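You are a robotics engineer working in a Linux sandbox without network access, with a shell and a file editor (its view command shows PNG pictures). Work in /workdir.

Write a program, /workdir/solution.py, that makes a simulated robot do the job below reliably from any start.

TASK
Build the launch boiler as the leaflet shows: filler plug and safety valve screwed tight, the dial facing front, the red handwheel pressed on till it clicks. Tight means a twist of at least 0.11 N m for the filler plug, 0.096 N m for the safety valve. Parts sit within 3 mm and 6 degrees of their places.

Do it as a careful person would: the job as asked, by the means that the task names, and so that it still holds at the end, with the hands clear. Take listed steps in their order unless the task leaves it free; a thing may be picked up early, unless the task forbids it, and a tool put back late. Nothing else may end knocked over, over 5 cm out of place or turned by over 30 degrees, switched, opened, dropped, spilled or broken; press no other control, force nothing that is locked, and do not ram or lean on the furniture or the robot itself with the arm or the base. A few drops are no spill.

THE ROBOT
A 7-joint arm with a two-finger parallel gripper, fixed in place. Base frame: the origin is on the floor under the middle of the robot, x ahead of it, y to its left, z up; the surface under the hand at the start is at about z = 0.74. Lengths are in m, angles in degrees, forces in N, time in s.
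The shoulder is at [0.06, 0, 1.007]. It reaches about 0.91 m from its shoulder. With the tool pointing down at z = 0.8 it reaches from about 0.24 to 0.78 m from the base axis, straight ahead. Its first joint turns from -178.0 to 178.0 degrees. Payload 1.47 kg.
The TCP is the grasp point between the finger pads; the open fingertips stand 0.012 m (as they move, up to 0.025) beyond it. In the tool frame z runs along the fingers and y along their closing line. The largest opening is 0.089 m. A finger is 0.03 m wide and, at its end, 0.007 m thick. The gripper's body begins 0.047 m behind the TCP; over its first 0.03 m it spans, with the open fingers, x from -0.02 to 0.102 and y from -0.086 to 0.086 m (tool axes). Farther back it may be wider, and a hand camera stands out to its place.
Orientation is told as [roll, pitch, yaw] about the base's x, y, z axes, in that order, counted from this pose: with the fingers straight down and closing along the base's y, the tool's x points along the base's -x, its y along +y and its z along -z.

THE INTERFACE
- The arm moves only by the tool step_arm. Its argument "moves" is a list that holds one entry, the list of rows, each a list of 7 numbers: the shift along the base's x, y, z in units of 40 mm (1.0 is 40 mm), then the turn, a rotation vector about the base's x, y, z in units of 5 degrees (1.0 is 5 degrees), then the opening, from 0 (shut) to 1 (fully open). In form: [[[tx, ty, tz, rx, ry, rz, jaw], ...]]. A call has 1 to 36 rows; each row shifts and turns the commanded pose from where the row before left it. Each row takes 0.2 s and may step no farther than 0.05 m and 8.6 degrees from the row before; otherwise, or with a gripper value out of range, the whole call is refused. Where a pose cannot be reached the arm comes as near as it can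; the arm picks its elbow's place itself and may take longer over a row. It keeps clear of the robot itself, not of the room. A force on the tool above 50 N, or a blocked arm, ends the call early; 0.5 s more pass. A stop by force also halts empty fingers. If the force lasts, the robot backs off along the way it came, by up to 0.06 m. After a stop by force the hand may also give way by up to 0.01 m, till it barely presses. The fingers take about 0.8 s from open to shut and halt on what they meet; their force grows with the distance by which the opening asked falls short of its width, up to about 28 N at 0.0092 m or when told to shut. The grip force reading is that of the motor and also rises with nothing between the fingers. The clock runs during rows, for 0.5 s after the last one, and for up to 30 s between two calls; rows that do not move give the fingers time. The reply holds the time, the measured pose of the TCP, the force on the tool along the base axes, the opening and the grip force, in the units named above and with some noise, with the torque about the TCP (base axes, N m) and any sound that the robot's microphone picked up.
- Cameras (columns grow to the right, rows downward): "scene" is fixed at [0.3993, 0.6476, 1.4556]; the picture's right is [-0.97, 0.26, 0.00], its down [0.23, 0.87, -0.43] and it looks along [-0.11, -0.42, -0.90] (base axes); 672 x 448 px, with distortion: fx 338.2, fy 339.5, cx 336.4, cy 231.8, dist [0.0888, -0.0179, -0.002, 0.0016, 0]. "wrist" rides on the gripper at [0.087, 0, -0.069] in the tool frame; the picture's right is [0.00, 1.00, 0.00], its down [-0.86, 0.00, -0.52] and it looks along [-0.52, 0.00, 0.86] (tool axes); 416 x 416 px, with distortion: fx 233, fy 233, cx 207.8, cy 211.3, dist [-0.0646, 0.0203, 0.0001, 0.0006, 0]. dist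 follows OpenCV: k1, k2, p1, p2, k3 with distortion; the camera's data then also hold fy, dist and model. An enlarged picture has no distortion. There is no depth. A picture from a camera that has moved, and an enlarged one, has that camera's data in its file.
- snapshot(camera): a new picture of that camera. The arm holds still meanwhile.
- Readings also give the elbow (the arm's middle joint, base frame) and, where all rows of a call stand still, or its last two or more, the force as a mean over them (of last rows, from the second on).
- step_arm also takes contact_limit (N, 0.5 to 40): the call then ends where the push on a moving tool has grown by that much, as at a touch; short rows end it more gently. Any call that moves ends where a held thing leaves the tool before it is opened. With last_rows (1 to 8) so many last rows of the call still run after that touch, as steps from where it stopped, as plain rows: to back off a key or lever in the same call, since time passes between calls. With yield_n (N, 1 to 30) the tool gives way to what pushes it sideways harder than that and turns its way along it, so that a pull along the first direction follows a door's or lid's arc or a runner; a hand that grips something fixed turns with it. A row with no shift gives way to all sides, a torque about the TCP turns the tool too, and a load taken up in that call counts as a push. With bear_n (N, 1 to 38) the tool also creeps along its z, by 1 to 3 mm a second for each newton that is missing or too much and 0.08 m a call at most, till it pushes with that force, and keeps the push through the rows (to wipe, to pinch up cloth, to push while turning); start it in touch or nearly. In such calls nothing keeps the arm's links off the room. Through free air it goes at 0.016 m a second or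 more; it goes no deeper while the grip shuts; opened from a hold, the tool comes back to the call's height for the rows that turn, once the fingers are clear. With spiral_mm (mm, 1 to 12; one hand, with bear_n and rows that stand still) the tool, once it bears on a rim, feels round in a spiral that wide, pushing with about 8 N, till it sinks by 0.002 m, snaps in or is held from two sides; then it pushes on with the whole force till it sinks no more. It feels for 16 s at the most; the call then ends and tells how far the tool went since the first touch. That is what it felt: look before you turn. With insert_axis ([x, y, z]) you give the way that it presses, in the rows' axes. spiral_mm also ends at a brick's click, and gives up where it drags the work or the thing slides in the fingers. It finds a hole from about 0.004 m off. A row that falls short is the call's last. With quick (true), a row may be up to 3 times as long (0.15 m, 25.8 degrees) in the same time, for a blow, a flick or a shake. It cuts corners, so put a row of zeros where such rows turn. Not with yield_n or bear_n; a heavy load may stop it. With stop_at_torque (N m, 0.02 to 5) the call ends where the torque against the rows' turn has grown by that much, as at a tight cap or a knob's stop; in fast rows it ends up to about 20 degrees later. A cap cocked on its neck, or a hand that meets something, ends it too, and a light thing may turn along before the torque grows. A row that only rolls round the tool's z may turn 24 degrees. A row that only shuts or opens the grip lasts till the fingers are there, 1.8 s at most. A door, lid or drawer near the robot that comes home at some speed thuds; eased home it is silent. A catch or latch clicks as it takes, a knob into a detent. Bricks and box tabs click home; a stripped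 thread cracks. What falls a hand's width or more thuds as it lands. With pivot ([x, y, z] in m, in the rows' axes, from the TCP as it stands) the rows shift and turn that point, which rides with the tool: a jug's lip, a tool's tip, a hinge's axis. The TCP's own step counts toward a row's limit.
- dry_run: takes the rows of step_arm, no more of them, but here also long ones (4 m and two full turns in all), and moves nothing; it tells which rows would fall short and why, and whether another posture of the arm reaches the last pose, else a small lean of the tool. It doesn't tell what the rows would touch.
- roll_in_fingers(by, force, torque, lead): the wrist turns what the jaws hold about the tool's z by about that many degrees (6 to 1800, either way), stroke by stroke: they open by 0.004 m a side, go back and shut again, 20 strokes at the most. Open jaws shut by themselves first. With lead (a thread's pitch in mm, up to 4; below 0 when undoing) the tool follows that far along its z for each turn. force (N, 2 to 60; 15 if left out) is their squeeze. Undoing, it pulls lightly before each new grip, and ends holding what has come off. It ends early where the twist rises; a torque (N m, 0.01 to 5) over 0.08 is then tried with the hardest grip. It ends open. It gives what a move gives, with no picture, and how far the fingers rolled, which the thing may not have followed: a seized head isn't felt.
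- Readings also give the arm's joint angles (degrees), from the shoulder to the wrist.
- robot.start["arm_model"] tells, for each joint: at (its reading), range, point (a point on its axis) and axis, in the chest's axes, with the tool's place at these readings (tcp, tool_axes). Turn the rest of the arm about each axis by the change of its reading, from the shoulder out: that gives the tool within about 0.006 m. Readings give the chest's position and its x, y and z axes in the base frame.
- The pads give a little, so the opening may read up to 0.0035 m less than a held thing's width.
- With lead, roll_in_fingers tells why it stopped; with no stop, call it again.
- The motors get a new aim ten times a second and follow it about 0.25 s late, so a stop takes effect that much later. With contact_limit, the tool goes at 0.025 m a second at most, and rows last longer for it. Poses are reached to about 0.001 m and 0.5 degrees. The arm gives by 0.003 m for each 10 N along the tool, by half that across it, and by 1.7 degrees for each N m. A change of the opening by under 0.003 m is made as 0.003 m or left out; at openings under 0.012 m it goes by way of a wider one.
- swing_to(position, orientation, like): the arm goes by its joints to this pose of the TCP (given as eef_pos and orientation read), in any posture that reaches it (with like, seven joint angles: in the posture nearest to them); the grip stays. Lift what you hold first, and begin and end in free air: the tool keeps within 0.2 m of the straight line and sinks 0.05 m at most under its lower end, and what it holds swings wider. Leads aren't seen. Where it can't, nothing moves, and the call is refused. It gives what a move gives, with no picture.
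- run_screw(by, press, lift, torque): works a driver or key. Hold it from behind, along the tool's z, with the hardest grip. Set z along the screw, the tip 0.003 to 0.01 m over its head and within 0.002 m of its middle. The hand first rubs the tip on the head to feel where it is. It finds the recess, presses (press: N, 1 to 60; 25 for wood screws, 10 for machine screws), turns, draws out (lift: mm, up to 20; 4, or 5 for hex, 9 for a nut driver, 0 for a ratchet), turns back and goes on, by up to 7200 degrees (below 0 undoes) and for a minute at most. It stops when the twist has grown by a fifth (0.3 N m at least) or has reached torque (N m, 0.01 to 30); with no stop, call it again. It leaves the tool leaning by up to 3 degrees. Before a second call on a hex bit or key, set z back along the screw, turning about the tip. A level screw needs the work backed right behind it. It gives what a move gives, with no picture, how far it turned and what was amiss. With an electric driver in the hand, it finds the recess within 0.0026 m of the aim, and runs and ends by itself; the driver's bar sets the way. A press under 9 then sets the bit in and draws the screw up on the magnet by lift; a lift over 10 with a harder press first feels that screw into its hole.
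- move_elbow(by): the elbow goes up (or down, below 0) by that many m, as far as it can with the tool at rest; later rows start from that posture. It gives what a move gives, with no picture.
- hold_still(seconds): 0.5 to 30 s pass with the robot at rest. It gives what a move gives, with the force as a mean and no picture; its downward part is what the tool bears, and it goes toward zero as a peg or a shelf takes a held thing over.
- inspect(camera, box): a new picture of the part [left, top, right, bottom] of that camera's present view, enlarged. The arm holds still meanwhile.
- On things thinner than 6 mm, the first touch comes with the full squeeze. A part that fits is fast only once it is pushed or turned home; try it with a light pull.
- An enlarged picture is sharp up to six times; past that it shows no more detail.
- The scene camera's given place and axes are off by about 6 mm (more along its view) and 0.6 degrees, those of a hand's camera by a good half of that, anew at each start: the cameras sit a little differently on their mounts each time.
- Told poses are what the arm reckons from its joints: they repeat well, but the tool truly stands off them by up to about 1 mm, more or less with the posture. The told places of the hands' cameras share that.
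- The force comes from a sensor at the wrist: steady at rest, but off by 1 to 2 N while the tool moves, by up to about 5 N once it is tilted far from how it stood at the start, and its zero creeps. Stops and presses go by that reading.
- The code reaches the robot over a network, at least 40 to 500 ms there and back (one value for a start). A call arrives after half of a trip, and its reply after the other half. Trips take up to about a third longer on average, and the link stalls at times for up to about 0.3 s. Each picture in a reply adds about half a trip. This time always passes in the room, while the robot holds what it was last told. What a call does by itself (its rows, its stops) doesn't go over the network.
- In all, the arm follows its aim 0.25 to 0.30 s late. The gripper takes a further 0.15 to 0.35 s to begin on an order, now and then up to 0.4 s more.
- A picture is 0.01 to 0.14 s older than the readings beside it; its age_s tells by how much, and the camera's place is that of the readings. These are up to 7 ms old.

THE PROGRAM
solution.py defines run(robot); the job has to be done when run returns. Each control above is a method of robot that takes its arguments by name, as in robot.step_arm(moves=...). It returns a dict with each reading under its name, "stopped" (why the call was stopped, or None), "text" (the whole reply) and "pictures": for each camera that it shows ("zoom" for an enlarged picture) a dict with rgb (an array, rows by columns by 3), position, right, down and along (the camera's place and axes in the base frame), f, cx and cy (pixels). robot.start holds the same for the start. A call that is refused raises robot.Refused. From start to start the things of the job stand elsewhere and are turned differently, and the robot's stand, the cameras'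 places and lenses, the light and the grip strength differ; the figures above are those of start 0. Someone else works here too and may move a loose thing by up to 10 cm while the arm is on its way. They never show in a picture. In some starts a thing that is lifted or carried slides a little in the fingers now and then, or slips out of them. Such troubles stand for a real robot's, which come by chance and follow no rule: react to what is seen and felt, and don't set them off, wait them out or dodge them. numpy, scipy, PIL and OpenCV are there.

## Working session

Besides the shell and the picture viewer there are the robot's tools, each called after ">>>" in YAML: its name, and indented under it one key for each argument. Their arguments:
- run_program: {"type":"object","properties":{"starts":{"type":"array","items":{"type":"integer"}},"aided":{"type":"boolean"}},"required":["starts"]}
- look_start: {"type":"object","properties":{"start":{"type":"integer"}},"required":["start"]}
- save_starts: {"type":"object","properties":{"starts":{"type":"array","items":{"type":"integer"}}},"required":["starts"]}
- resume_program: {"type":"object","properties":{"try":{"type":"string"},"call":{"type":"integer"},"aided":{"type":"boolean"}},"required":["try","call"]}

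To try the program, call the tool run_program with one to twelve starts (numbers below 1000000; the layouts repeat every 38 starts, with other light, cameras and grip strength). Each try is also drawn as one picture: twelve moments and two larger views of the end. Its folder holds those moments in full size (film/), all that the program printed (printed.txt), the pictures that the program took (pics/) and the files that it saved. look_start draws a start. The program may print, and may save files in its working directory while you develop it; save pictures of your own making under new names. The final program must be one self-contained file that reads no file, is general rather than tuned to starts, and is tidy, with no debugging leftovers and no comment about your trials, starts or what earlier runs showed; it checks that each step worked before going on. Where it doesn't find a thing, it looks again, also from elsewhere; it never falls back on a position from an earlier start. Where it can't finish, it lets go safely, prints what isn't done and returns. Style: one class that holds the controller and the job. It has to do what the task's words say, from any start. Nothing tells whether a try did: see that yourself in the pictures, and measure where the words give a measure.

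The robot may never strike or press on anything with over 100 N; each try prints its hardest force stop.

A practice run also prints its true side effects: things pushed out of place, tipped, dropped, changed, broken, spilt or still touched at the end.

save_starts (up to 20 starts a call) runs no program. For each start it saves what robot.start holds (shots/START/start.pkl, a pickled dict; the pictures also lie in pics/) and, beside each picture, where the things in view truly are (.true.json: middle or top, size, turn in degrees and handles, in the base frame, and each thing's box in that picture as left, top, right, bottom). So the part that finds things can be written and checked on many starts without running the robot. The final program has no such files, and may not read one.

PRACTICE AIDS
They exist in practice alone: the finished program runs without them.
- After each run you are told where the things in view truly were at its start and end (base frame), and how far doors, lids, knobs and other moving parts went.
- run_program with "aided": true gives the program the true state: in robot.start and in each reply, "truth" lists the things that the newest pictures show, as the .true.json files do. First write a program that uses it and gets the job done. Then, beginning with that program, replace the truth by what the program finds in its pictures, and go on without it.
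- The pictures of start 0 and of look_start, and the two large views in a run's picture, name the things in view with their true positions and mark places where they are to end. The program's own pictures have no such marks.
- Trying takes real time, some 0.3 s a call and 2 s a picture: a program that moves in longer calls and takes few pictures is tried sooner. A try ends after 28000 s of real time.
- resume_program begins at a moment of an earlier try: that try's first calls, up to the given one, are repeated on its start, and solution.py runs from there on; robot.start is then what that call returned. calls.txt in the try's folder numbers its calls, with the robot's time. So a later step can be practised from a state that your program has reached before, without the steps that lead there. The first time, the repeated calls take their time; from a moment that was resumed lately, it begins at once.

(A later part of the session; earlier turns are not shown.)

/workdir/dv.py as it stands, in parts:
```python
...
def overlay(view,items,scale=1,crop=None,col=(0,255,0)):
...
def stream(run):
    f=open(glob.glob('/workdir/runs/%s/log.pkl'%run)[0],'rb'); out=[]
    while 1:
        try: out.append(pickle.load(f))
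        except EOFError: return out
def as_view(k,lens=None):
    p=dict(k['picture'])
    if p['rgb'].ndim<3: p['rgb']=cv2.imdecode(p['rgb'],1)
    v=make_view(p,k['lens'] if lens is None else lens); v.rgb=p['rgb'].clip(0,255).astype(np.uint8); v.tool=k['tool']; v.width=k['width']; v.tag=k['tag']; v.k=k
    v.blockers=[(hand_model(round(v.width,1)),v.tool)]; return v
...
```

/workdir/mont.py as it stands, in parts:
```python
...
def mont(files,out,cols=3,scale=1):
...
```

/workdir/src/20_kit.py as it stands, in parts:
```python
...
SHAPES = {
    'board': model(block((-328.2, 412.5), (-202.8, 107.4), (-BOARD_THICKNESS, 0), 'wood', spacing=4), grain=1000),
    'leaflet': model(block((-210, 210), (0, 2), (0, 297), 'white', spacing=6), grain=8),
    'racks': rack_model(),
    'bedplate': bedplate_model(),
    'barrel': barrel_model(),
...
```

```bash
cd /workdir && cat src/20_kit.py && cat src/25_robot.py
```

```text
# ------------------------------------------------------------------ the kit

def wall(a, b, side, height):
    """A socket's wall from a to b, 3 mm thick to the given side, with a lead-in on its inner face."""
    a, b = (np.array([*p, 0.0]) for p in ((a, b) if side > 0 else (b, a)))
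    along = unit(b - a)
    return prism([(0, 0), (3, 0), (3, height), (1.3, height), (0, height - 1.8)], 0, np.linalg.norm(b - a), 'brass',
                 pose(a, np.c_[np.cross(Z, along), Z, along]), spacing=2.5)


def bedplate_model():
    solids = [SLAB, lathe([(21.9, 0), (21.9, 6.6), (19.7, 6.6), (18.4, 4.6), (18.4, 0)], 'brass', shift(156.6))]
    for s in (1, -1):
        solids.append(wall((s * 42.6, -18.5), (s * 42.6, 18.5), -s, 6))
        for u in (1, -1):
            solids += [wall((s * 62.3 + u * 6.4, -39.5), (s * 62.3 + u * 6.4, 39.5), -u, 10),
                       wall((s * 62.3 - 6.4, u * 36.5), (s * 62.3 + 6.4, u * 36.5), u, 10),
                       wall((s * 32.5, u * 15.5), (s * 42.6, u * 15.5), u * s, 6)]
            solids += [wall((s * 34.6, u * 31.2 + w * 2.3), (s * 50.7, u * 31.2 + w * 2.3), w * s, 8.8) for w in (1, -1)]
    return model(*solids, grain=4)


def barrel_model():
    lengthwise = turn(Y, 90)
    solids = [lathe([(0, -96), (23, -95), (27, -92), (27, 73)], 'copper', lengthwise, smooth=(1, 3)),
              lathe([(27, 73), (27, 106), (22.5, 109.4), (0, 109.4)], 'black', lengthwise, smooth=(0,)),
              block((-89.8, -75.2), (-7.3, 7.3), (22, 36.1), 'brass'),
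              lathe([(10, 24), (10, 36), (6, 36), (6, 27)], 'brass', shift(-42.7), smooth=(0,)),
              lathe([(8.4, 24), (8.4, 36), (4.4, 36), (4.4, 27)], 'brass', shift(3.5), smooth=(0,)),
              lathe([(16, 20), (16, 30), (9, 30), (9, 40.6), (7.5, 42.3), (0, 42.3)], 'brass', shift(46.5), smooth=(0,)),
              lathe([(15, 20), (15, 30), (0, 30)], 'black', shift(89.6), smooth=(0,)),
              lathe([(9, 30), (9, 42.7), (7.5, 44.4), (0, 44.4)], 'steel', shift(89.6)),
              lathe([(0, 0.3), (6.8, 0.3), (6.8, 17.3), (4.7, 17.3), (3.5, 15.8), (3.5, 9)], 'brass', shift(116.7))]
    for s in (1, -1):
        solids.append(lathe([(27, -2.5), (29.5, -1.4), (29.5, 1.4), (27, 2.5)], 'brass', shift(s * 72.6) @ lengthwise))
        solids += [block((s * 56, s * 68), (u * 25, u * 35), (-5.4, -0.6), 'brass') for u in (1, -1)]
    return model(*solids, grain=4)


def burner_model():
    collars = [lathe([(8, 16.5), (8, 24), (7.3, 24), (6.3, 23), (6.3, 17.5), (0, 17.5)], 'brass', shift(x)) for x in (-24, 24)]
    return model(block((-42, 42), (-15, 15), (0, 16.5), 'brass'), *collars, lathe([(4.7, 16.5), (4.7, 20.5), (0, 20.5)], 'brass'))


def saddle_model():
    hollow = [(27 * np.sin(a), 63.2 - 27 * np.cos(a)) for a in np.linspace(1, -1, 9) * np.arccos(5.2 / 27)]
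    return model(prism([(-36, 0), (36, 0), (36, 58), *hollow, (-36, 58)], -6, 6, 'black', turn(Z, 90) @ turn(X, 90),
                       smooth=range(4, 11), fan=(0, 2)))


def shield_model():
    holes = [lathe([(4, 2), (4, -2)], 'steel', shift(x, 0, 32 if x % 18 else 18) @ turn(X, 90)) for x in range(-36, 37, 9)]
    return model(block((-50, 50), (-2, 2), (0, 50), 'steel'), *holes)


def dial_model():
    case = shift(z=37) @ turn(X, 90)
    return model(lathe([(0, -6.1), (14.1, -6.1), (15, -5.2), (15, 5.2), (14.1, 6.1), (13.1, 6.1)], 'brass', case),
                 lathe([(13.1, 6.1), (0, 6.1)], 'white', case, smooth=(0,)),
                 lathe([(3, 13.5), (3, 23)], 'brass', smooth=(1,)), hexagon(11.6, 9.6, 13.5, 'brass'),
                 block((-4, 4), (-4, 4), (0, 9.6), 'brass'))


def bend_model():
    solids = []
    for s in (1, -1):
        corner = [(s * (10 + 10 * np.cos(a)), 0, 37 + 10 * np.sin(a)) for a in np.radians([0, 30, 60, 90])]
        path = [(s * 20, 0, 18), *corner, (0, 0, 47)]
        solids += [rod(a, b, 3, 'copper') for a, b in zip(path, path[1:])]
        solids += [hexagon(10, 9, 18, 'brass', shift(s * 20)), lathe([(0, 0), (3, 0), (3, 9)], 'copper', shift(s * 20))]
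    return model(*solids)


def rack_model():
    """The holders on the board, in the board's frame: on its top, under the middle of the bedplate's sockets."""
    solids = [lathe([(outer, 0), (outer, 9), (inner, 9), (inner, 2), (0, 2)], 'brown', shift(x, y))
              for x, y, outer, inner in ((236.9, -23.2, 12, 6), (236.9, -91.3, 11, 4.5),
                                         (277.3, -167, 10, 3.5), (317.3, -167, 10, 3.5))]
    for s in (1, -1):
        solids += [block((300.2 + s * 4.3, 300.2 + s * 12.3), (-35.6, -11), (0, 9), 'brown'),
                   block((296, 304.4), (-23.3 + s * 4.3, -23.3 + s * 12.3), (0, 9), 'brown')]
        solids += [block((x + s * 6.4, x + s * 11), (20, 60), (0, 8), 'brown') for x in (-158, -216.5)]
        solids += [block((-243.2 + s * 50.5, -243.2 + s * 55), (y - 10, y + 10), (0, 9), 'brown') for y in (-51.5, -103)]
        for u in (1, -1):
            solids += [block((-243.2 + s * 35, -243.2 + s * 55), (y + u * 2.3, y + u * 6.5), (0, 9), 'brown') for y in (-51.5, -103)]
            solids += [block((31 + s * 56, 31 + s * 68), (-146 + u * 28, -146 + u * 36), (0, 28), 'brown'),
                       block((31 + s * 28, 31 + s * 44), (-146 + u * 27.5, -146 + u * 38), (0, 20), 'brown')]
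    return model(*solids)


BOARD_THICKNESS = 12
SLAB = block((-102.3, 186.6), (-55, 55), (-12, 0), 'grey', spacing=4)
# Until the table has been looked over, the arm stays clear of this cover over the parts and the leaflet.
UNSEEN = np.array([(x, y, max(95, 1.75 * (y - 110))) for x in range(-420, 480, 15) for y in range(-250, 270, 8)], float)
SHAPES = {
    'board': model(block((-328.2, 412.5), (-202.8, 107.4), (-BOARD_THICKNESS, 0), 'wood', spacing=4), grain=1000),
    'leaflet': model(block((-210, 210), (0, 2), (0, 297), 'white', spacing=6), grain=8),
    'racks': rack_model(),
    'bedplate': bedplate_model(),
    'barrel': barrel_model(),
    'burner': burner_model(),
    'saddle': saddle_model(),
    'dial': dial_model(),
    'bend': bend_model(),
    'shield': shield_model(),
    'wick': model(lathe([(0, 0), (5, 0), (6, 1), (6, 15), (5, 16), (0, 16)], 'white'), grain=2),
    'plug': model(lathe([(0, 0), (5.5, 0), (5.5, 7), (9, 7), (9, 10), (11, 10), (11, 22), (0, 22)], 'brass')),
    'valve': model(lathe([(0, 0), (4, 0), (4, 7.4)], 'brass'), hexagon(15.2, 7.4, 19.1, 'brass'),
                   lathe([(5.9, 19.1), (5.9, 31.7), (3.7, 33.7), (1.4, 33.7)], 'brass'),
                   lathe([(1.4, 33.7), (1.4, 38.5), (2.5, 38.5), (2.5, 41), (0, 41)], 'steel'), grain=2),
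    'dome': model(lathe([(0, 14), (9.3, 14), (9.3, 1.4), (10.5, 0), (15, 0), (15, 19), (14.1, 24), (12.1, 27.8),
                         (9.3, 30.3), (6, 31.5), (6, 33), (3, 33)], 'brass', smooth=(5, 6, 7, 8)),
                  lathe([(3, 33), (3, 41.1), (2.2, 42), (0, 42)], 'steel')),
    'wheel': model(lathe([(12.5, 0), (14.5, 0), (16, 1.5), (16, 7.3), (14.5, 8.8), (12.5, 8.8), (11.5, 7.8), (11.5, 1), (12.5, 0)],
                         'red', smooth=(8,)),
                   lathe([(3.1, 0), (6.6, 0), (6.6, 8.8), (3.1, 8.8), (3.1, 0)], 'red', smooth=(4,))),
    'separator': model(lathe([(0, 0), (16.9, 0), (18, 1.1), (18, 62), (17, 62), (16, 60.9), (16, 3), (0, 3)], 'brass')),
    'separator top': model(lathe([(0, 0), (14.4, 0), (15.6, 1.2), (15.6, 7), (19, 7), (19, 11.9), (18, 13), (8, 13)], 'black'),
                           lathe([(8, 13), (8, 25.3), (7.4, 26), (4.8, 26), (3.5, 24.5), (3.5, 17), (0, 17)], 'brass', smooth=(0,))),
    'funnel': model(lathe([(9.2, 1.3), (10.5, 0), (14.8, 0), (14.8, 3.3), (11.2, 3.3), (11.2, 80), (10.4, 80), (9.2, 78.7),
                           (9.2, 1.3)], 'black', smooth=(8,))),
    'funnel top': model(lathe([(7.2, 0), (8.2, 0), (8.9, 0.7), (8.9, 7.3), (11.6, 7.3), (11.6, 9.6), (15, 13), (15, 21),
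                               (12.9, 21), (7.2, 12), (7.2, 0)], 'copper', smooth=(10,))),
}


def across(axis, width, height=0.0):
    """Two places on a part that the fingers can close on: along the axis, about a point at this height on the part's z."""
    return SimpleNamespace(axis=axis, width=width, level=height * axis[2] + width / 2)


def endwise(length):
    return across(Z, length, length / 2)


def traits(paint, rivals, lands, entry, turns=24, ends=1):
    """What the job needs to know of a kind of part.

    rivals: how many patches of its paint are tried as its place; lands: where it can be held; entry: how deep it goes
    into its place; turns, ends: in how many turns about z, and with how many ends up, it fits."""
    flips = (np.eye(4), turn(X, 180))[:ends]
    return SimpleNamespace(paint=paint, rivals=rivals, lands=lands, entry=entry, round=turns > 2,
                           turns=[turn(Z, 360 * k / turns) for k in range(turns)], flips=flips)


KINDS = {
    'burner': traits('brass', 6, [across(Y, 30), across(X, 84)], 6, turns=2),
    'wick': traits('white', 8, [across(Y, 12), endwise(16)], 6, ends=2),
    'saddle': traits('black', 5, [across(X, 12), across(Y, 72), endwise(58)], 10, turns=2),
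    'shield': traits('steel', 300, [across(Y, 4), endwise(50)], 8.4, turns=2),
    'barrel': traits('copper', 3, [across(turn(X, roll)[:3, 1], 54) for roll in np.arange(-67.5, 91, 22.5)], 22, turns=1),
    'plug': traits('brass', 16, [across(Y, 22), endwise(22)], 3.8),
    'valve': traits('brass', 18, [across(Y, 15.2), across(X, 17.55), across(Y, 11.8), across(X, 11.8)], 3.8, turns=6),
    'dome': traits('brass', 12, [across(Y, 30)], 12.3),
    'dial': traits('brass', 14, [across(Y, 12.2), endwise(52)]
                   + [across(turn(Y, a)[:3, 0], 30, 37) for a in (0, 22.5, -22.5, 45, -45)], 9, turns=1),
    'wheel': traits('red', 2, [across(Y, 32), endwise(8.8)], 5.5, ends=2),
    'separator': traits('brass', 7, [across(Y, 36), endwise(62)], 6.6),
    'separator top': traits('black', 6, [across(Y, 16), across(Y, 38), endwise(26)], 7),
    'bend': traits('copper', 6, [across(Y, 6), across(X, 46), across(X, 51.55)], 9, turns=2),
    'funnel': traits('black', 6, [across(Y, 22.4)], 14.4),
    'funnel top': traits('copper', 5, [across(Y, 30), endwise(21)], 7.3),
}
# The leaflet's steps in their order: each part, what it sits on, and where.
STEPS = [
    ('burner', 'bedplate', shift(0, 0, 0.2)),
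    ('wick 1', 'burner', shift(-24, 0, 18.2)),
    ('wick 2', 'burner', shift(24, 0, 18.2)),
    ('saddle 1', 'bedplate', shift(62.2, 0, 0.3)),
    ('saddle 2', 'bedplate', shift(-62.2, 0, 0.3)),
    ('shield 1', 'bedplate', shift(0, 31.1, 0.3)),
    ('shield 2', 'bedplate', shift(0, -31.1, 0.3)),
    ('barrel', 'bedplate', shift(0, 0, 63.7)),
    ('plug', 'barrel', shift(-42.7, 0, 29.4)),
    ('valve', 'barrel', shift(3.5, 0, 29.3)),
    ('dome', 'barrel', shift(46.5, 0, 30.2)),
    ('dial', 'barrel', shift(-82.5, 0, 27.7)),
    ('wheel', 'dome', shift(0, 0, 34.4)),
    ('separator', 'bedplate', shift(156.6, 0, 0.4)),
    ('separator top', 'separator', shift(0, 0, 55.2)),
    ('bend', 'barrel', shift(136.65, 0, 8.3)),
    ('funnel', 'barrel', shift(89.6, 0, 30.6)),
    ('funnel top', 'funnel', shift(0, 0, 72)),
]
HOSTS = {name: host for name, host, _ in STEPS}
SEATS = {name: seat for name, _, seat in STEPS}
# How far (mm along x, y, z; degrees about them) a built part may be from where it is thought to be.
PLAY = {'bedplate': (1e-3,) * 6, 'barrel': (1.5, 0.2, 0.1, 0.1, 0.02, 0.1), 'burner': (0.5, 0.5, 0.02, 0.02, 0.02, 0.5)}
SNUG = (0.2, 0.2, 0.02, 0.1, 0.1, 0.1)
# How far a part stands over its place until it is screwed or pressed home, and the twists (N m) that count as tight.
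PROUD = {'plug': 2.9, 'valve': 3.2, 'wheel': 2.0}
TWISTS = {'plug': 0.11, 'valve': 0.096}
# The parts that start in holders of their own, and where those are on the board.
RACKED = {'saddle 1': shift(-158, 40), 'saddle 2': shift(-216.5, 40), 'shield 1': shift(-243.2, -51.5),
          'shield 2': shift(-243.2, -103), 'barrel': shift(31, -146, 33.2), 'bend': shift(297.3, -167, 2)}
LOOSE = [name.rstrip(' 12') for name, _, _ in STEPS if name not in RACKED]
# ------------------------------------------------------------------ hand and arm

OPEN = 88.9
TOOL_DOWN = pose(rotation=np.diag([-1.0, 1.0, -1.0]))


def tip_reach(width):
    """How far the fingertips stand beyond the TCP; they swing on links."""
    return np.sqrt(55 ** 2 - (width / 2 - 9) ** 2) - 29.8


def finger_boxes(width):
    """One finger's pad, plate and rib, as (x, y, z) ranges in the tool's frame."""
    y, z = width / 2, tip_reach(width)
    return [((-14.5, 14.5), (y, y + 2), (z - 39.2, z - 2.1)), ((-15.7, 15.7), (y + 2, y + 6.9), (z - 41, z)),
            ((-7.7, 7.7), (y + 6.9, y + 13.8), (z - 38, z - 11))]


def hand_boxes(width):
    """The half of the hand that lies at positive y, from the finger to the wrist."""
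    y, z = width / 2, tip_reach(width)
    return np.array(finger_boxes(width) + [
        ((-16, 16), (y + 1, y + 19), (z - 56, z - 36)), ((-16, 16), (min(y, 12), y + 19), (-60, z - 50)),
        ((-16, 16), (0, y + 42), (-100, z - 54)), ((-24, 24), (0, 55), (-77, -47)), ((-39, 39), (0, 60), (-150, -77)),
        ((-52, 52), (0, 66), (-290, -150)), ((66, 118), (0, 19), (-112, -57)), ((30, 80), (0, 9), (-135, -75)),
        ((-58, -30), (0, 28), (-118, -76))])


@lru_cache(64)
def hand_model(width, boxes=8):
    return model(*[block(x, np.multiply(y, s), z, 'black', spacing=1.8 if boxes <= 3 else 30)
                   for x, y, z in hand_boxes(width)[:boxes] for s in (1, -1)], grain=1000)


def hand_gaps(tool, width, cloud, offsets=np.zeros((1, 3)), boxes=slice(None), most=15.0):
    """The least distance between the points and the hand, for each offset along its x and z; below zero if inside it."""
    p = np.float32(tool[:3, :3].T @ cloud.T - (tool[:3, 3] @ tool[:3, :3])[:, None])
    p[1] = abs(p[1])
    ranges, offsets = np.float32(hand_boxes(width)[boxes]), np.float32(offsets)
    wide = ranges + np.c_[offsets.min(0) - most, offsets.max(0) + most]
    p = p[:, ((p > wide[..., :1].min(0)) & (p < wide[..., 1:].max(0))).all(0)]
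    gaps = np.full(len(offsets), most)
    for box, bounds in zip(ranges, wide):
        near = p[:, ((p > bounds[:, :1]) & (p < bounds[:, 1:])).all(0)] - box.mean(1, keepdims=True)
        if near.size:
            half = (box[:, 1] - box[:, 0]) / 2
            x, z = (abs(near[k] - offsets[:, k, None]) - half[k] for k in (0, 2))
            gaps = np.minimum(gaps, np.maximum(np.maximum(x, z, out=x), abs(near[1]) - half[1], out=x).min(1))
    return gaps


@lru_cache(64)
def hand_corners(width):
    corners = np.array([np.meshgrid(*box) for box in hand_boxes(width)]).reshape(-1, 3, 8).transpose(0, 2, 1).reshape(-1, 3)
    return np.vstack([corners, corners * (1, -1, 1)])


def arm_model(start):
    told = start['arm_model']
    chest = pose(np.array(start['chest position']) * 1000, np.array(start['chest axes']).T)
    limits = np.array(told['range'], float) + (4, -4)
    limits[3, 0] = 26
    tool = pose(np.array(told['tcp']) * 1000, Rotation.from_matrix(np.array(told['tool_axes']).T).as_matrix())
    return SimpleNamespace(at=np.array(told['at']), limits=limits, points=moved(chest, np.array(told['point']) * 1000),
                           axes=unit(np.array(told['axis']) @ chest[:3, :3].T), tool=chest @ tool)


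def forward(arm, joints):
    """The tool's pose, and a point and the axis of each joint."""
    R, t = np.eye(3), np.zeros(3)
    points, axes = np.empty((7, 3)), np.empty((7, 3))
    for k, vector in enumerate(arm.axes * np.radians(joints - arm.at)[:, None]):
        points[k], axes[k] = R @ arm.points[k] + t, R @ arm.axes[k]
        R = R @ cv2.Rodrigues(vector)[0]
        t = points[k] - R @ arm.points[k]
    return pose(t, R) @ arm.tool, points, axes


def joints_for(arm, tool, seed=None):
    """Joint angles that reach the pose with the elbow up, or None."""
    if seed is None:
        wrist = tool[:3, 3] - 250 * tool[:3, 2] - arm.points[0]
        joints = np.array([heading(wrist), 10, 0, 110, 0, 60, 0.0])
        rest = forward(arm, joints)[0][:3, :3].T @ tool[:3, :3]
        joints[6] = heading((rest[0, 0] + rest[1, 1], rest[1, 0] - rest[0, 1]))
    else:
        joints = np.array(seed, float)
    ease = np.array([1, 1, 0.4, 1, 1, 1, 1])
    for _ in range(30):
        now, points, axes = forward(arm, joints)
        error = np.r_[tool[:3, 3] - now[:3, 3], 300 * cv2.Rodrigues(tool[:3, :3] @ now[:3, :3].T)[0].ravel()]
        if np.linalg.norm(error) < 0.3:
            if seed is None:
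                joints[6] = (joints[6] + 180) % 360 - 180
            return joints if arm.limits[6, 0] < joints[6] < arm.limits[6, 1] else None
        J = np.vstack([np.cross(axes, now[:3, 3] - points).T, 300 * axes.T]) * ease
        step = ease * (J.T @ np.linalg.solve(J @ J.T + 30 * np.eye(6), error))
        joints += np.degrees(step) * min(1, 0.5 / abs(step).max())
        joints[:6] = np.clip(joints[:6], *arm.limits[:6].T)
    return None


def awkwardness(joints):
    """How near a posture comes to the limits of the wrist and elbow, and to the wrist's dead point."""
    if joints is None:
        return np.inf
    return (max(0, abs(joints[6]) - 130) / 20 + max(0, 45 - joints[3]) / 20 + max(0, joints[3] - 160) / 10
            + max(0, 25 - joints[5]) / 12 + max(0, abs(joints[4]) - 60) / 30)


def lean_cost(tool):
    """What it costs to lean the tool from straight down."""
    lean = np.degrees(np.arccos(np.clip(-tool[2, 2], -1, 1)))
    return (lean / 45) ** 2 if lean < 85 else np.inf


def between(a, b, step=12.0, step_degrees=4.0):
    """Poses on the straight way from a to b, with b but without a."""
    way, vector = b[:3, 3] - a[:3, 3], cv2.Rodrigues(b[:3, :3] @ a[:3, :3].T)[0].ravel()
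    count = max(1, int(np.ceil(max(np.linalg.norm(way) / step, np.degrees(np.linalg.norm(vector)) / step_degrees))))
    return [pose(a[:3, 3] + way * s, cv2.Rodrigues(vector * s)[0] @ a[:3, :3]) for s in np.arange(1, count + 1) / count]


def land_points(kind, axis, width, level):
    """Points midway between two pads that close on a part along the axis at the given width, where they touch it."""
    shape = SHAPES[kind]
    ends = np.stack([shape.faces, np.roll(shape.faces, 1, 1)], 2).reshape(-1, 2, 3)
    points = [np.linspace(a, b, int(2 * np.linalg.norm(b - a)) + 1) for a, b in ends[(abs(ends @ axis - level) < 0.03).all(1)]]
    points.append(shape.skin[(abs(shape.skin @ axis - level) < 0.03) & (shape.skin_normals @ axis > 0.999)])
    points = (np.vstack(points) - axis * width / 2) * (Z if KINDS[kind].round and axis is not Z else 1)
    return np.unique(np.round(2 * points) / 2, axis=0)


@lru_cache(None)
def holds(kind):
    """The ways to hold a part. Each is an attitude of the tool in the part's frame, with the offsets that suit it."""
    shape, found = SHAPES[kind], []
    heft = 1.0 if kind == 'barrel' else 0.25
    for place in KINDS[kind].lands:
        axis, width = place.axis, place.width
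        land, tip = land_points(kind, axis, width, place.level), tip_reach(width)
        middle = shape.middle + axis * ((land[0] - shape.middle) @ axis)
        pitches = np.arange(-172.5, 181, 7.5)
        if KINDS[kind].round:
            pitches = [0] if axis is Z else pitches[pitches >= 0]
        for pitch in pitches:
            frame = pose(middle) @ turn(axis, pitch) @ swing(Y, axis) @ TOOL_DOWN
            p, own = moved(inverse(frame), land), moved(inverse(frame), shape.cloud)
            xs = np.arange(-30, 31, 3.0) if shape.reach > 25 else np.arange(-20, 21, 2.0)
            offsets = np.array([(x, 0, z - tip) for x in xs for z in p[:, 2].min() + np.r_[4:16:1.0, 16:38:3.0]])
            across, behind = abs(p[:, 0] - offsets[:, :1]), tip + offsets[:, 2:] - p[:, 2]
            touch = np.float32((across < 13.5) & (behind > 3) & (behind < 38))
            count = np.maximum(touch.sum(1, keepdims=True), 1)
            centre = touch @ p / count
            span = np.sqrt(12 * np.maximum(touch @ p ** 2 / count - centre ** 2, 1e-6).sum(1))
            good = (span > 2.4) & (hand_gaps(frame, width, shape.cloud, offsets, slice(3, None), 4.0) > 2.5)
            for point in own[abs(own[:, 1]) > width / 2 + 0.4]:
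                good &= (abs(point[0] - offsets[:, 0]) > 16) | (abs(tip + offsets[:, 2] - point[2] - 20.5) > 21)
            depth = np.maximum(tip + offsets[:, 2] - centre[:, 2], 3)
            costs = (3 + heft * np.linalg.norm(centre, axis=1)) / span + abs(centre[:, 0] - offsets[:, 0]) / 60 + 1 / (depth - 2.3)
            if good.any():
                found += [SimpleNamespace(frame=frame @ side, axis=axis, width=width, pitch=pitch, costs=costs[good],
                                          offsets=moved(side, offsets[good]), centres=moved(side, centre[good]))
                          for side in (turn(Z, 0), turn(Z, 180))]
    return found
```

```bash
cd /workdir && ls runs/020_start145 | head -20; cut -c1-200 runs/020_start145/log.txt | grep -v '] lower' | head -90
```

```text
calls.txt
film
film.png
log.pkl
log.txt
pics
printed.txt
solution.py
lens [-0.3  0.1 -6.7] [ 0.01  0.11 -0.08] [593.1 116.1 764.5] [0.76 0.74 0.51]
[71 67s p25] found burner (-146.7 -200.2 0.4 | 0.6 -25.8 115.4) s0.64 i0.82 o0.02
[71 67s p25] found separator top (198.5 -205.8 -2.8 | 43.8 -90.1 90.7) s0.79 i0.89 o0.13
[71 67s p25] found funnel (301.3 119.2 3.1 | 92.1 90.1 -14.9) s0.82 i0.95 o0.17
[71 67s p25] found separator (-412.2 -180.1 7.1 | 91.8 -0.7 89.4) s0.77 i0.80 o0.00
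[71 67s p25] found funnel top (58.1 88.4 0.2 | 0.4 75.4 96.7) s0.80 i0.87 o0.00
[71 67s p25] found wheel (424.2 -33.5 4.2 | 136.7 -179.1 90.3) s0.62 i0.92 o0.01
[71 67s p25] found dome (363.7 132.8 3.8 | 95.5 99.4 -12.5) s0.72 i0.86 o0.00
[71 67s p25] found dial (301.4 -22.4 -0.2 | 1.5 -163.3 0.5) s0.65 i0.85 o0.29
[71 67s p25] found valve (204.1 -117.6 6.7 | 87.1 58.2 147.8) s0.54 i0.76 o0.02
[71 67s p25] found plug (238.4 -22.5 2.6 | 2.2 -155.2 90.1) s0.88 i0.76 o0.12
[71 67s p25] found wick (-332.5 113.5 -10.9 | 0.9 -63.7 90.0) s0.72 i0.63 o0.00
[71 67s p25] found wick (-96.3 -110.9 16.6 | 179.1 95.0 85.1) s0.72 i0.67 o0.01
[77 118s p28] located burner (-146.2 -199.6 0.4 | 1.2 33.8 115.6) s0.83 i0.93 o0.03 moved 1.0
[77 118s p28] plan burner final cost 1.0 pitch 0 w30 open 43/43 tip [0.  0.  8.5] lean 1 0
[80 129s p29] hover (-146.7 -200.4 1.0 | 2.3 34.2 115.7) s0.79 last 0.75
[86 138s p29] grip w30.0 of 30.0 28.1 [0.4 0.  0.5] [ 0.2 -0.2]
[90 148s p30] in hand s0.85 (0.0 -0.2 0.4 | -0.1 0.1 0.1)
[91 148s p31] assembly [0.1 0.6 0.1] yaw 0.03 bedplate [-0.  0.  0.] s0.77 n546
[102 164s p31] seated (-0.8 0.3 1.6 | 0.1 -0.1 -0.1) [-0.2 -0.5  3.5]
[109 172s p32] assembly [-0.  -0.5 -0.2] yaw 0.02 bedplate [ 0.  0. -0.] s0.72 n686
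[110 172s p33] sits burner s0.79 n455 best 0.79 (-0.0 0.2 0.2 | -0.2 0.1 -0.2)
[110 172s p33] == done burner cpu 49
[115 185s p36] located wick 1 (-332.3 112.8 -10.8 | 0.2 88.3 90.0) s0.94 i0.59 o0.00 moved 0.6
[115 185s p36] plan wick 1 final cost 3.8 pitch 22 w12 open 25/25 tip [-12.8   0.   13.8] lean 22 23
[118 203s p37] hover (-331.7 113.1 -10.8 | 0.1 -69.1 90.0) s0.94 last 0.94
[124 212s p37] grip w0.0 of 12.0 20.1 [ 0.3 -0.1  0.3] [0.2 0. ]
the fingers missed the wick 1
[132 227s p40] located wick 1 (-332.2 112.8 -11.1 | 0.2 76.2 90.0) s0.93 i0.59 o0.00 moved 9.1
[132 227s p40] plan wick 1 final cost 4.2 pitch 22 w12 open 25/25 tip [-12.8   0.   13.8] lean 22 23
[135 244s p41] hover (-331.7 112.8 -10.9 | 0.2 -86.9 90.0) s0.92 last 0.94
[143 255s p41] grip w0.0 of 12.0 22.9 [ 0.2 -0.1  0.1] [-0.   0.9]
the fingers missed the wick 1
[151 270s p44] located wick 1 (-332.2 112.8 -10.8 | 0.2 89.6 90.0) s0.93 i0.58 o0.00 moved 10.5
[151 270s p44] plan wick 1 final cost 4.6 pitch 22 w12 open 25/25 tip [-12.8   0.   13.8] lean 22 23
[154 287s p45] hover (-331.7 113.2 -10.9 | 0.3 -108.3 90.0) s0.93 last 0.92
[159 295s p45] grip w0.0 of 12.0 21.9 [0.6 0.1 0.5] [ 0.1 -0.2]
the fingers missed the wick 1
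[168 312s p48] located wick 1 (-332.1 112.9 -10.9 | 0.1 79.8 89.9) s0.94 i0.62 o0.00 moved 8.8
[168 312s p48] plan wick 1 final cost 4.7 pitch 30 w12 open 25/25 tip [-12.1   0.   15.1] lean 30 30
[171 328s p49] hover (-331.5 113.3 -11.1 | 0.1 -27.5 89.9) s0.94 last 0.94
[176 336s p49] grip w0.0 of 12.0 22.4 [ 0.2 -0.2  0.2] [-0.3  0.1]
the fingers missed the wick 1
[185 354s p52] located wick 1 (-332.3 112.7 -10.7 | 0.3 79.4 90.0) s0.94 i0.60 o0.00 moved 8.6
[185 354s p52] plan wick 1 final cost 4.9 pitch 38 w12 open 25/25 tip [-12.4   0.   18.2] lean 37 38
[188 372s p53] hover (-332.1 112.6 -10.6 | 0.3 26.9 90.0) s0.93 last 0.92
[193 380s p53] grip w0.0 of 12.0 22.8 [-0.2 -0.1  0.4] [ 0.4 -0. ]
the fingers missed the wick 1
[202 398s p56] located wick 1 (-332.2 112.6 -10.9 | 0.2 82.4 90.0) s0.92 i0.59 o0.00 moved 10.0
[202 398s p56] plan wick 1 final cost 5.0 pitch 22 w12 open 25/25 tip [-12.8   0.   13.8] lean 22 23
[205 417s p57] hover (-331.8 113.1 -11.1 | 0.2 -88.4 90.0) s0.92 last 0.93
[213 428s p57] grip w0.0 of 12.0 23.1 [ 0.1 -0.2 -0.1] [-0.2  0.3]
the fingers missed the wick 1
[222 447s p60] located wick 1 (-332.2 112.8 -11.0 | 0.1 89.2 89.9) s0.94 i0.62 o0.00 moved 9.9
[222 447s p60] plan wick 1 final cost 5.1 pitch 30 w12 open 25/25 tip [-12.1   0.   15.1] lean 30 30
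[225 464s p61] hover (-331.5 113.2 -11.3 | 0.1 -44.0 89.9) s0.93 last 0.92
[230 471s p61] grip w0.0 of 12.0 23.1 [ 0.5 -0.1  0. ] [-0.  -0.4]
the fingers missed the wick 1
[239 492s p64] located wick 1 (-332.3 112.9 5.2 | 179.8 -84.1 90.0) s0.93 i0.59 o0.00 moved 10.1
[239 492s p64] plan wick 1 final cost 5.3 pitch 38 w12 open 25/25 tip [-12.4   0.   18.2] lean 37 38
[242 509s p65] hover (-332.0 112.8 5.3 | 179.9 175.3 90.0) s0.93 last 0.91
[247 516s p65] grip w0.0 of 12.0 22.5 [-0.1 -0.1  0.2] [-0.2  0.1]
the fingers missed the wick 1
[256 535s p68] located wick 1 (-332.2 112.8 -11.1 | 0.3 82.1 89.9) s0.93 i0.60 o0.00 moved 9.2
[256 535s p68] plan wick 1 final cost 5.4 pitch 22 w12 open 25/25 tip [-12.8   0.   13.8] lean 22 23
[259 554s p69] hover (-331.7 113.0 -11.0 | 0.2 -83.9 89.9) s0.93 last 0.94
[267 565s p69] grip w0.0 of 12.0 22.9 [ 0.3 -0.2 -0.1] [ 0.2 -0.2]
the fingers missed the wick 1
[277 586s p72] located wick 1 (-332.3 112.7 -10.9 | 0.3 87.0 90.0) s0.93 i0.60 o0.00 moved 10.0
[277 586s p72] plan wick 1 final cost 5.5 pitch 30 w12 open 25/25 tip [-12.1   0.   15.1] lean 30 30
[280 604s p73] hover (-331.6 113.0 -11.0 | 0.2 -5.8 90.0) s0.93 last 0.93
[285 612s p73] grip w0.0 of 12.0 22.5 [ 0.3  0.1 -0.2] [ 0.1 -0.3]
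the fingers missed the wick 1
[296 635s p76] located wick 1 (-332.1 113.0 4.9 | 179.7 -101.8 90.0) s0.94 i0.61 o0.00 moved 10.0
[296 635s p76] plan wick 1 final cost 5.5 pitch 45 w12 open 25/25 tip [-12.1   0.   18.6] lean 45 45
[299 653s p77] hover (-331.9 112.5 5.1 | 180.0 -28.3 90.0) s0.93 last 0.93
[307 664s p77] grip w0.0 of 12.0 22.4 [ 0.2  0.1 -0.2] [ 0.1 -0.6]
the fingers missed the wick 1
[312 673s p77] travel: None 5.1 [ 69.  67. -55.  49.  24.  64.  60.] [ 47.  59.  -2.  46. -29.  66.  79.]
[319 686s p80] located wick 1 (-332.3 112.9 5.2 | 179.8 -89.9 89.9) s0.93 i0.62 o0.00 moved 10.6
[319 686s p80] plan wick 1 final cost 5.7 pitch 38 w12 open 25/25 tip [-12.4   0.   18.2] lean 37 38
[322 704s p81] hover (-331.9 112.6 5.4 | 179.7 -121.2 89.9) s0.93 last 0.92
[330 715s p81] grip w0.0 of 12.0 22.7 [ 0.3 -0.2 -0.2] [-0.2 -0.2]
the fingers missed the wick 1
[338 728s p84] located wick 1 (-332.1 112.7 5.4 | 179.8 -87.0 90.0) s0.93 i0.60 o0.00 moved 8.8
[338 728s p84] plan wick 1 final cost 5.8 pitch 22 w12 open 25/25 tip [-12.8   0.   13.8] lean 22 23
[341 747s p85] hover (-331.7 113.0 5.2 | 179.8 78.3 90.0) s0.94 last 0.94
[349 758s p85] grip w0.0 of 12.0 23.1 [ 0.3 -0.4 -0.1] [-0.3  0.1]
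the fingers missed the wick 1
[357 772s p88] located wick 1 (-332.2 112.8 5.1 | 179.8 -86.7 -90.0) s0.93 i0.60 o0.00 moved 10.3
```

```bash
cd /workdir && cat dv.py off.py dev/keep.py dev/run_all.py lg.sh
```

```text
import glob,pickle,json,sys,time
for _f in sorted(glob.glob('/workdir/src/[1-4]*.py')): exec(compile(open(_f).read(),_f,'exec'))
from mont import mont
np.set_printoptions(precision=2,suppress=True,linewidth=170)
def overlay(view,items,scale=1,crop=None,col=(0,255,0)):
    im=view.rgb[...,::-1].clip(0,255).astype(np.uint8); o=np.zeros(2)
    if crop is not None:
        c=project(view,crop[0]); h=crop[1]*view.f/np.linalg.norm(crop[0]-view.T[:3,3]); scale=crop[2]/(2*h); o=c-h
        im=cv2.warpAffine(im,np.array([[scale,0,-o[0]*scale],[0,scale,-o[1]*scale]]),(crop[2],crop[2]),flags=cv2.INTER_CUBIC)
    else: im=cv2.warpAffine(im,np.array([[scale,0,0],[0,scale,0.]]),(int(im.shape[1]*scale),int(im.shape[0]*scale)),flags=cv2.INTER_CUBIC)
    for shape,T in items:
        p,t=edges_in_view(shape,T,view)
        for u in (project(view,moved(T,p))-o)*scale: cv2.circle(im,(int(u[0]*8),int(u[1]*8)),7,col,-1,cv2.LINE_AA,3)
    return im
def ortho(view,T,xr,yr,res,grid=5):
    "picture of plane z=0 of frame T with a mm grid"
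    xs=np.arange(xr[0],xr[1],1/res); ys=np.arange(yr[1],yr[0],-1/res)
    P=np.stack([*np.meshgrid(xs,ys),np.zeros((len(ys),len(xs)))],-1)
    u=project(view,moved(T,P)).astype(np.float32)
    im=cv2.remap(view.rgb,u[...,0],u[...,1],cv2.INTER_CUBIC)[...,::-1].clip(0,255).astype(np.uint8).copy()
    for x in range(int(np.ceil(xr[0]/grid))*grid,int(xr[1]),grid):
        c=int(round((x-xr[0])*res))
        if x%(2*grid)==0: cv2.putText(im,str(x),(c-8,10),0,0.33,(255,255,0),1)
        for y in range(int(np.ceil(yr[0]/grid))*grid,int(yr[1]),grid):
            r=int(round((yr[1]-y)*res)); im[max(r-1,0):r+1,max(c-1,0):c+1]=(255,255,0) if (x%(2*grid)==0 and y%(2*grid)==0) else (255,0,255)
            if y%(2*grid)==0 and c<grid*res+1: cv2.putText(im,str(y),(0,r+3),0,0.33,(255,255,0),1)
    return im
def show(T): return np.r_[T[:3,3],Rotation.from_matrix(T[:3,:3]).as_euler('xyz',degrees=True)]
def all_edges(shape,eye):
    global hidden
    h=hidden; hidden=lambda s,e,p,slack=0: np.zeros(len(p),bool)
    try: r=visible_edges(shape,eye,10**6)
    finally: hidden=h
    return r
def fitdims(build,par,inst,reaches=(2,1.5,1,0.7,0.5,0.4,0.4),sig=1.5):
    "inst: [T,views,give]"
    keys=list(par); x0=np.array([par[k] for k in keys],float); x=x0.copy(); n=len(keys)
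    mk=lambda x: build(SimpleNamespace(**dict(zip(keys,x))))
    for reach in reaches:
        sh=mk(x); per=[mk(x+0.003*np.eye(n)[i]) for i in range(n)]
        H=np.zeros((n+6*len(inst),)*2); g=np.zeros(len(H)); H[:n,:n]=np.eye(n)/sig**2; g[:n]=(x0-x)/sig**2
        for k,it in enumerate(inst):
            it[0]=fit(sh,it[0],it[1],(reach,),it[2]); T=it[0]
            cols=np.r_[0:n,n+6*k:n+6*k+6]; H[cols[n:],cols[n:]]+=1/np.r_[it[2][:3],np.radians(it[2][3:])]**2
            for v in it[1]:
                eye=moved(inverse(T),v.T[:3,3]); p,t=all_edges(sh,eye)
                ok=~hidden(sh,eye,p)&in_sight(v,moved(T,p))&(np.linalg.norm(np.cross(t,unit(p-eye)),axis=1)>0.25)
                if ok.sum()<6: continue
                m=match_edges(v,T,p[ok],t[ok],reach); J=np.zeros((ok.sum(),n))
                for i in range(n):
                    q=all_edges(per[i],eye)[0]; e=0.003
                    if len(q)!=len(p): q=all_edges(mk(x-0.003*np.eye(n)[i]),eye)[0]; e=-0.003
                    if len(q)==len(p): J[:,i]=((q-p)[ok]/e*m.by_thing[:,:3]).sum(1)
                J=np.c_[J,m.by_thing]; w=robust(m,reach)/(0.4+m.pixel_size)**2
                H[np.ix_(cols,cols)]+=(J.T*w)@J; g[cols]+=(J.T*w)@m.gaps
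        d=np.linalg.solve(H,g); x+=d[:n]
        for k,it in enumerate(inst): it[0]=nudged(it[0],d[n+6*k:n+6*k+6])
    sd=np.sqrt(np.diag(np.linalg.inv(H)))[:n]
    print(' '.join('%s=%.1f%s'%(k,v,'?' if s>0.4 else '') for k,v,s in zip(keys,x,sd)),'| sup',[round(float(edge_support(mk(x),it[0],it[1])[0]),2) for it in inst])
    return mk(x)
def multistart(shape,c,views,tilt,n=24,give=(8,8,8,20,20,20)):
    best=[]
    for a in np.arange(n)*360/n:
        T=pose(c)@turn(Z,a)@turn(Y,tilt)@pose(-shape.middle)
        T=fit(shape,T,views,(5,4,3,2,1.2,0.7),give); best.append((edge_support(shape,T,views)[0],a,T))
    return max(best,key=lambda b:b[0])[2]
def stream(run):
    f=open(glob.glob('/workdir/runs/%s/log.pkl'%run)[0],'rb'); out=[]
    while 1:
        try: out.append(pickle.load(f))
        except EOFError: return out
def as_view(k,lens=None):
    p=dict(k['picture'])
    if p['rgb'].ndim<3: p['rgb']=cv2.imdecode(p['rgb'],1)
    v=make_view(p,k['lens'] if lens is None else lens); v.rgb=p['rgb'].clip(0,255).astype(np.uint8); v.tool=k['tool']; v.width=k['width']; v.tag=k['tag']; v.k=k
    v.blockers=[(hand_model(round(v.width,1)),v.tool)]; return v
def load(run,lens=None,tags=None):
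    S=stream(run); d=S[-1]
    kept=d.pop('kept') if 'kept' in d else [k for k in S if 'picture' in k]
    return d,[as_view(k,d['lens'] if lens is None else lens) for k in kept if tags is None or k['tag'].startswith(tags)]
KIND={'ceramic wick':'wick','spirit burner':'burner','brass steam dome':'dome','pressure dial':'dial','black funnel':'funnel','copper funnel top':'funnel top','oil separator':'separator','black separator top':'separator top','filler plug':'plug','black boiler saddle':'saddle','pierced side shield':'shield','copper boiler barrel':'barrel','copper exhaust bend':'bend'}
def truth(s):
    from tab import T
    return [(KIND[x['name']],np.array(x['centre'])*1000,x['tilt'],x['yaw']) for x in T[s%38]]
def survey(s,steady=True):
    d,vs=load('*_start%d'%s if s not in (0,2,3,4,5,7,10,17,20,27,32,35) else '013_start%d'%s,tags='sweep'); B=d['things']['board']; wide=vs[1::2]; vs=vs[::2]
    wood=wood_tone(vs,B)
    for v in vs+wide: v.paints=paint_maps(v,wood)
    if steady:
        for v in vs: fit_lens([[SHAPES['board'],B,[v],(1e-3,)*6],[SHAPES['bedplate'],d['things']['bedplate'],[v],(1e-3,)*6]],[v],d['lens'],(4,2.5,1.5,1),(0.7,0.15))
    return d,B,vs,wide
from dv import *
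exec(compile(open('src/50_control.py').read()+open('dev/keep.py').read(),'src/50_control.py','exec'))
class Fake: calls=0; truth=None
def blank(d):
    b=BoilerBuilder.__new__(BoilerBuilder); b.arm=arm_model(d['start']); b.things={}; b.held=None; b.clutter=np.zeros((0,3)); b.table=d['table']
    b.lens=d['lens']; b.mount=d['mount']; b.robot=Fake(); b.reply={'time':0}; b.width=b.opening=OPEN
    b.say=lambda *a: print(*a)
    return b
def at(run,n):
    S=stream(run); d=S[-1]; b=blank(d); k=next(k for k in S if k.get('n')==n)
    done=[c for c in S[:[id(x) for x in S].index(id(k))] if 'checkpoint' in c]
    for name,T in k['things'].items():
        t=b.add(name,name.rstrip(' 12'),T)
        if name in [c['checkpoint'] for c in done]: t.host=HOSTS[name]
    b.wood=next(c for c in S if 'checkpoint' in c)['state']['wood']
    b.tool=b.aim=k['tool']; b.width=b.opening=k['width']; b.joints=joints_for(b.arm,b.tool)
    if k['held']: b.held=b.things[k['held'][0]]; b.held.grip=k['held'][1]
    b.S={x['n']:x for x in S if 'picture' in x}; b.view=lambda n: as_view(b.S[n],d['lens'])
    return b
def builder(s):
    d=stream('013_start%d'%s)[-1]; det=pickle.load(open('det_%d.pkl'%s,'rb')); b=blank(d)
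    B=det['B']; b.add('board','board',B); b.add('bedplate','bedplate',d['things']['bedplate']); b.add('leaflet','leaflet',det['L']); b.add('racks','racks',B)
    for name,_,_ in STEPS: b.add(name,name.rstrip(' 12'),B@RACKED[name] if name in RACKED else None)
    for k,T in det['F']: next(t for t in b.things.values() if t.kind==k and t.T is None).T=T
    return b

    def keep(self, view, picture):
        import pickle
        p = dict(picture); p['rgb'] = cv2.imencode('.jpg', p['rgb'].clip(0, 255).astype(np.uint8), [cv2.IMWRITE_JPEG_QUALITY, 96, cv2.IMWRITE_JPEG_SAMPLING_FACTOR, cv2.IMWRITE_JPEG_SAMPLING_FACTOR_444])[1].ravel()
        self.kept = getattr(self, 'kept', -1) + 1
        pickle.dump(dict(picture=p, n=self.kept, tool=view.tool, width=view.width, tag=getattr(self, 'tag', ''), lens=self.lens, mount=self.mount, time=self.reply['time'],
                         truth=self.robot.truth, things={n: t.T for n, t in self.things.items()}, held=self.held and (self.held.name, self.held.grip)), open('log.pkl', 'ab'))

    def mishap(self, part):
        plan = getattr(self, 'drops', {}).get(part.name)
        if plan:
            plan.pop(0)(self, part)

    def dump(self, **more):
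        import pickle
        pickle.dump(dict(lens=self.lens, mount=self.mount, table=self.table, wood=getattr(self, 'wood', None), things={n: t.T for n, t in self.things.items()}, start={k: v for k, v in self.robot.start.items() if k != 'pictures'}, **more), open('log.pkl', 'ab'))

    def say(self, *what):
        print('[%d %.0fs p%d]' % (self.robot.calls, self.reply['time'], getattr(self, 'kept', 0)), *what)

    def where(self, T, raw=False):
        if not raw: T = inverse(self.things['board'].T) @ T
        v = rotation_vector(T)
        return '(%.1f %.1f %.1f | %.1f %.1f %.1f)' % (*T[:3, 3], *(v if raw else (angle_between(T[:3, 2], Z), heading(T[:3, 2]), heading(T[:3, 0]))))

    def checkpoint(self, name):
        import pickle, time
        pickle.dump(dict(checkpoint=name, call=self.robot.calls, state=dict(wood=self.wood)), open('log.pkl', 'ab'))
        self.say('== done', name, 'cpu %.0f' % time.process_time())


class Counted:
    def __init__(self, robot): self._r = robot; self.calls = 0; self.truth = None; self.start = robot.start; self.Refused = robot.Refused
    def __getattr__(self, name):
        f = getattr(self._r, name)
        def call(**k):
            self.calls += 1
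            r = f(**k)
            if 'truth' in r: self.truth = r['truth']
            return r
        return call


def logged(robot, job):
    import contextlib, traceback
    np.set_printoptions(precision=2, suppress=True, linewidth=200)
    b = BoilerBuilder(Counted(robot))
    with open('log.txt', 'w', buffering=1) as f, contextlib.redirect_stdout(f):
        try:
            job(b)
        except Setback as setback:
            print(setback)
        except Exception:
            print('CRASH ' + traceback.format_exc()[-700:])
        b.dump()
        b.finish()
    print('; '.join('%s x%d' % (l.strip(), n) if n > 1 else l.strip() for l, n in Counter(l for l in open('log.txt') if l[0] != '[' and l[:4] != 'lens').items()), b.robot.calls)


def run(robot):
    logged(robot, BoilerBuilder.build)
grep -v -E '^(eef_pos|orientation|joint|elbow|chest|width|grasp_force|wrist_force|stopped in)' runs/$1/printed.txt | sed 's/; the commanded pose.*got//; s/; the commanded pose is now the measured one//; s/stopped: stopped in//; s/the force on the tool changed by as much as was asked/contact/' | cut -c1-170
```

```bash
cd /workdir && cat > t32.py <<'E'
from off import *
import sys
run=sys.argv[1]; ns=[int(a) for a in sys.argv[3:]]; name=sys.argv[2]
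S=stream(run); d=S[-1]; K={x['n']:x for x in S if 'picture' in x}
ims=[]
for n in ns:
    v=as_view(K[n],d['lens']); k=K[n]
    items=[(SHAPES[nm.rstrip(' 12')],T) for nm,T in k['things'].items() if T is not None and nm==name and not (k['held'] and k['held'][0]==nm)]
    if k['held'] and k['held'][0]==name: items.append((SHAPES[name.rstrip(' 12')],k['tool']@k['held'][1]))
    im=overlay(v,items,scale=500/max(v.rgb.shape[:2])); cv2.putText(im,str(n),(5,15),0,0.5,(0,255,255),1); ims.append(im)
mont(ims,3)
E
cat mont.py; python3 t32.py 020_start145 'wick 1' 34 35 36 37 39 40
```

```text
import sys,glob,cv2,numpy as np
def mont(files,out,cols=3,scale=1):
    ims=[cv2.imread(f) if isinstance(f,str) else f for f in files]
    h=max(i.shape[0] for i in ims);w=max(i.shape[1] for i in ims)
    M=np.zeros((h*((len(ims)+cols-1)//cols),w*cols,3),np.uint8)
    for k,i in enumerate(ims):
        i=i.copy()
        if isinstance(files[k],str): cv2.putText(i,files[k].split('/')[-1][:3],(2,14),0,0.5,(255,0,255),1)
        M[k//cols*h:k//cols*h+i.shape[0],k%cols*w:k%cols*w+i.shape[1]]=i
    if scale!=1: M=cv2.resize(M,None,fx=scale,fy=scale,interpolation=cv2.INTER_AREA if scale<1 else cv2.INTER_CUBIC)
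    cv2.imwrite(out,M)
if __name__=='__main__':
    d=glob.glob('runs/%s*'%sys.argv[1])[0]
    ids=[]
    for t in sys.argv[2].split(','):
        ids+=list(range(int(t.split('-')[0]),int(t.split('-')[-1])+1))
    f=[x for i in ids for x in sorted(glob.glob('%s/pics/%03d_*.png'%(d,i)))]
    mont(f,'v/a.png',int(sys.argv[3]) if len(sys.argv)>3 else 3,float(sys.argv[4]) if len(sys.argv)>4 else 1)Traceback (most recent call last):
  File "/workdir/t32.py", line 11, in <module>
    mont(ims,3)
    ~~~~^^^^^^^
  File "/workdir/mont.py", line 11, in mont
    cv2.imwrite(out,M)
    ~~~~~~~~~~~^^^^^^^
cv2.error: OpenCV(4.12.0) :-1: error: (-5:Bad argument) in function 'imwrite'
> Overload resolution failed:
>  - Expected 'filename' to be a str or path-like object
>  - Expected 'filename' to be a str or path-like object
```

```bash
cd /workdir && sed -i "s/mont(ims,3)/mont(ims,'v\/a.png',3)/" t32.py && python3 t32.py 020_start145 'wick 1' 34 35 36 37 39 40
```

```text
(no output)
```

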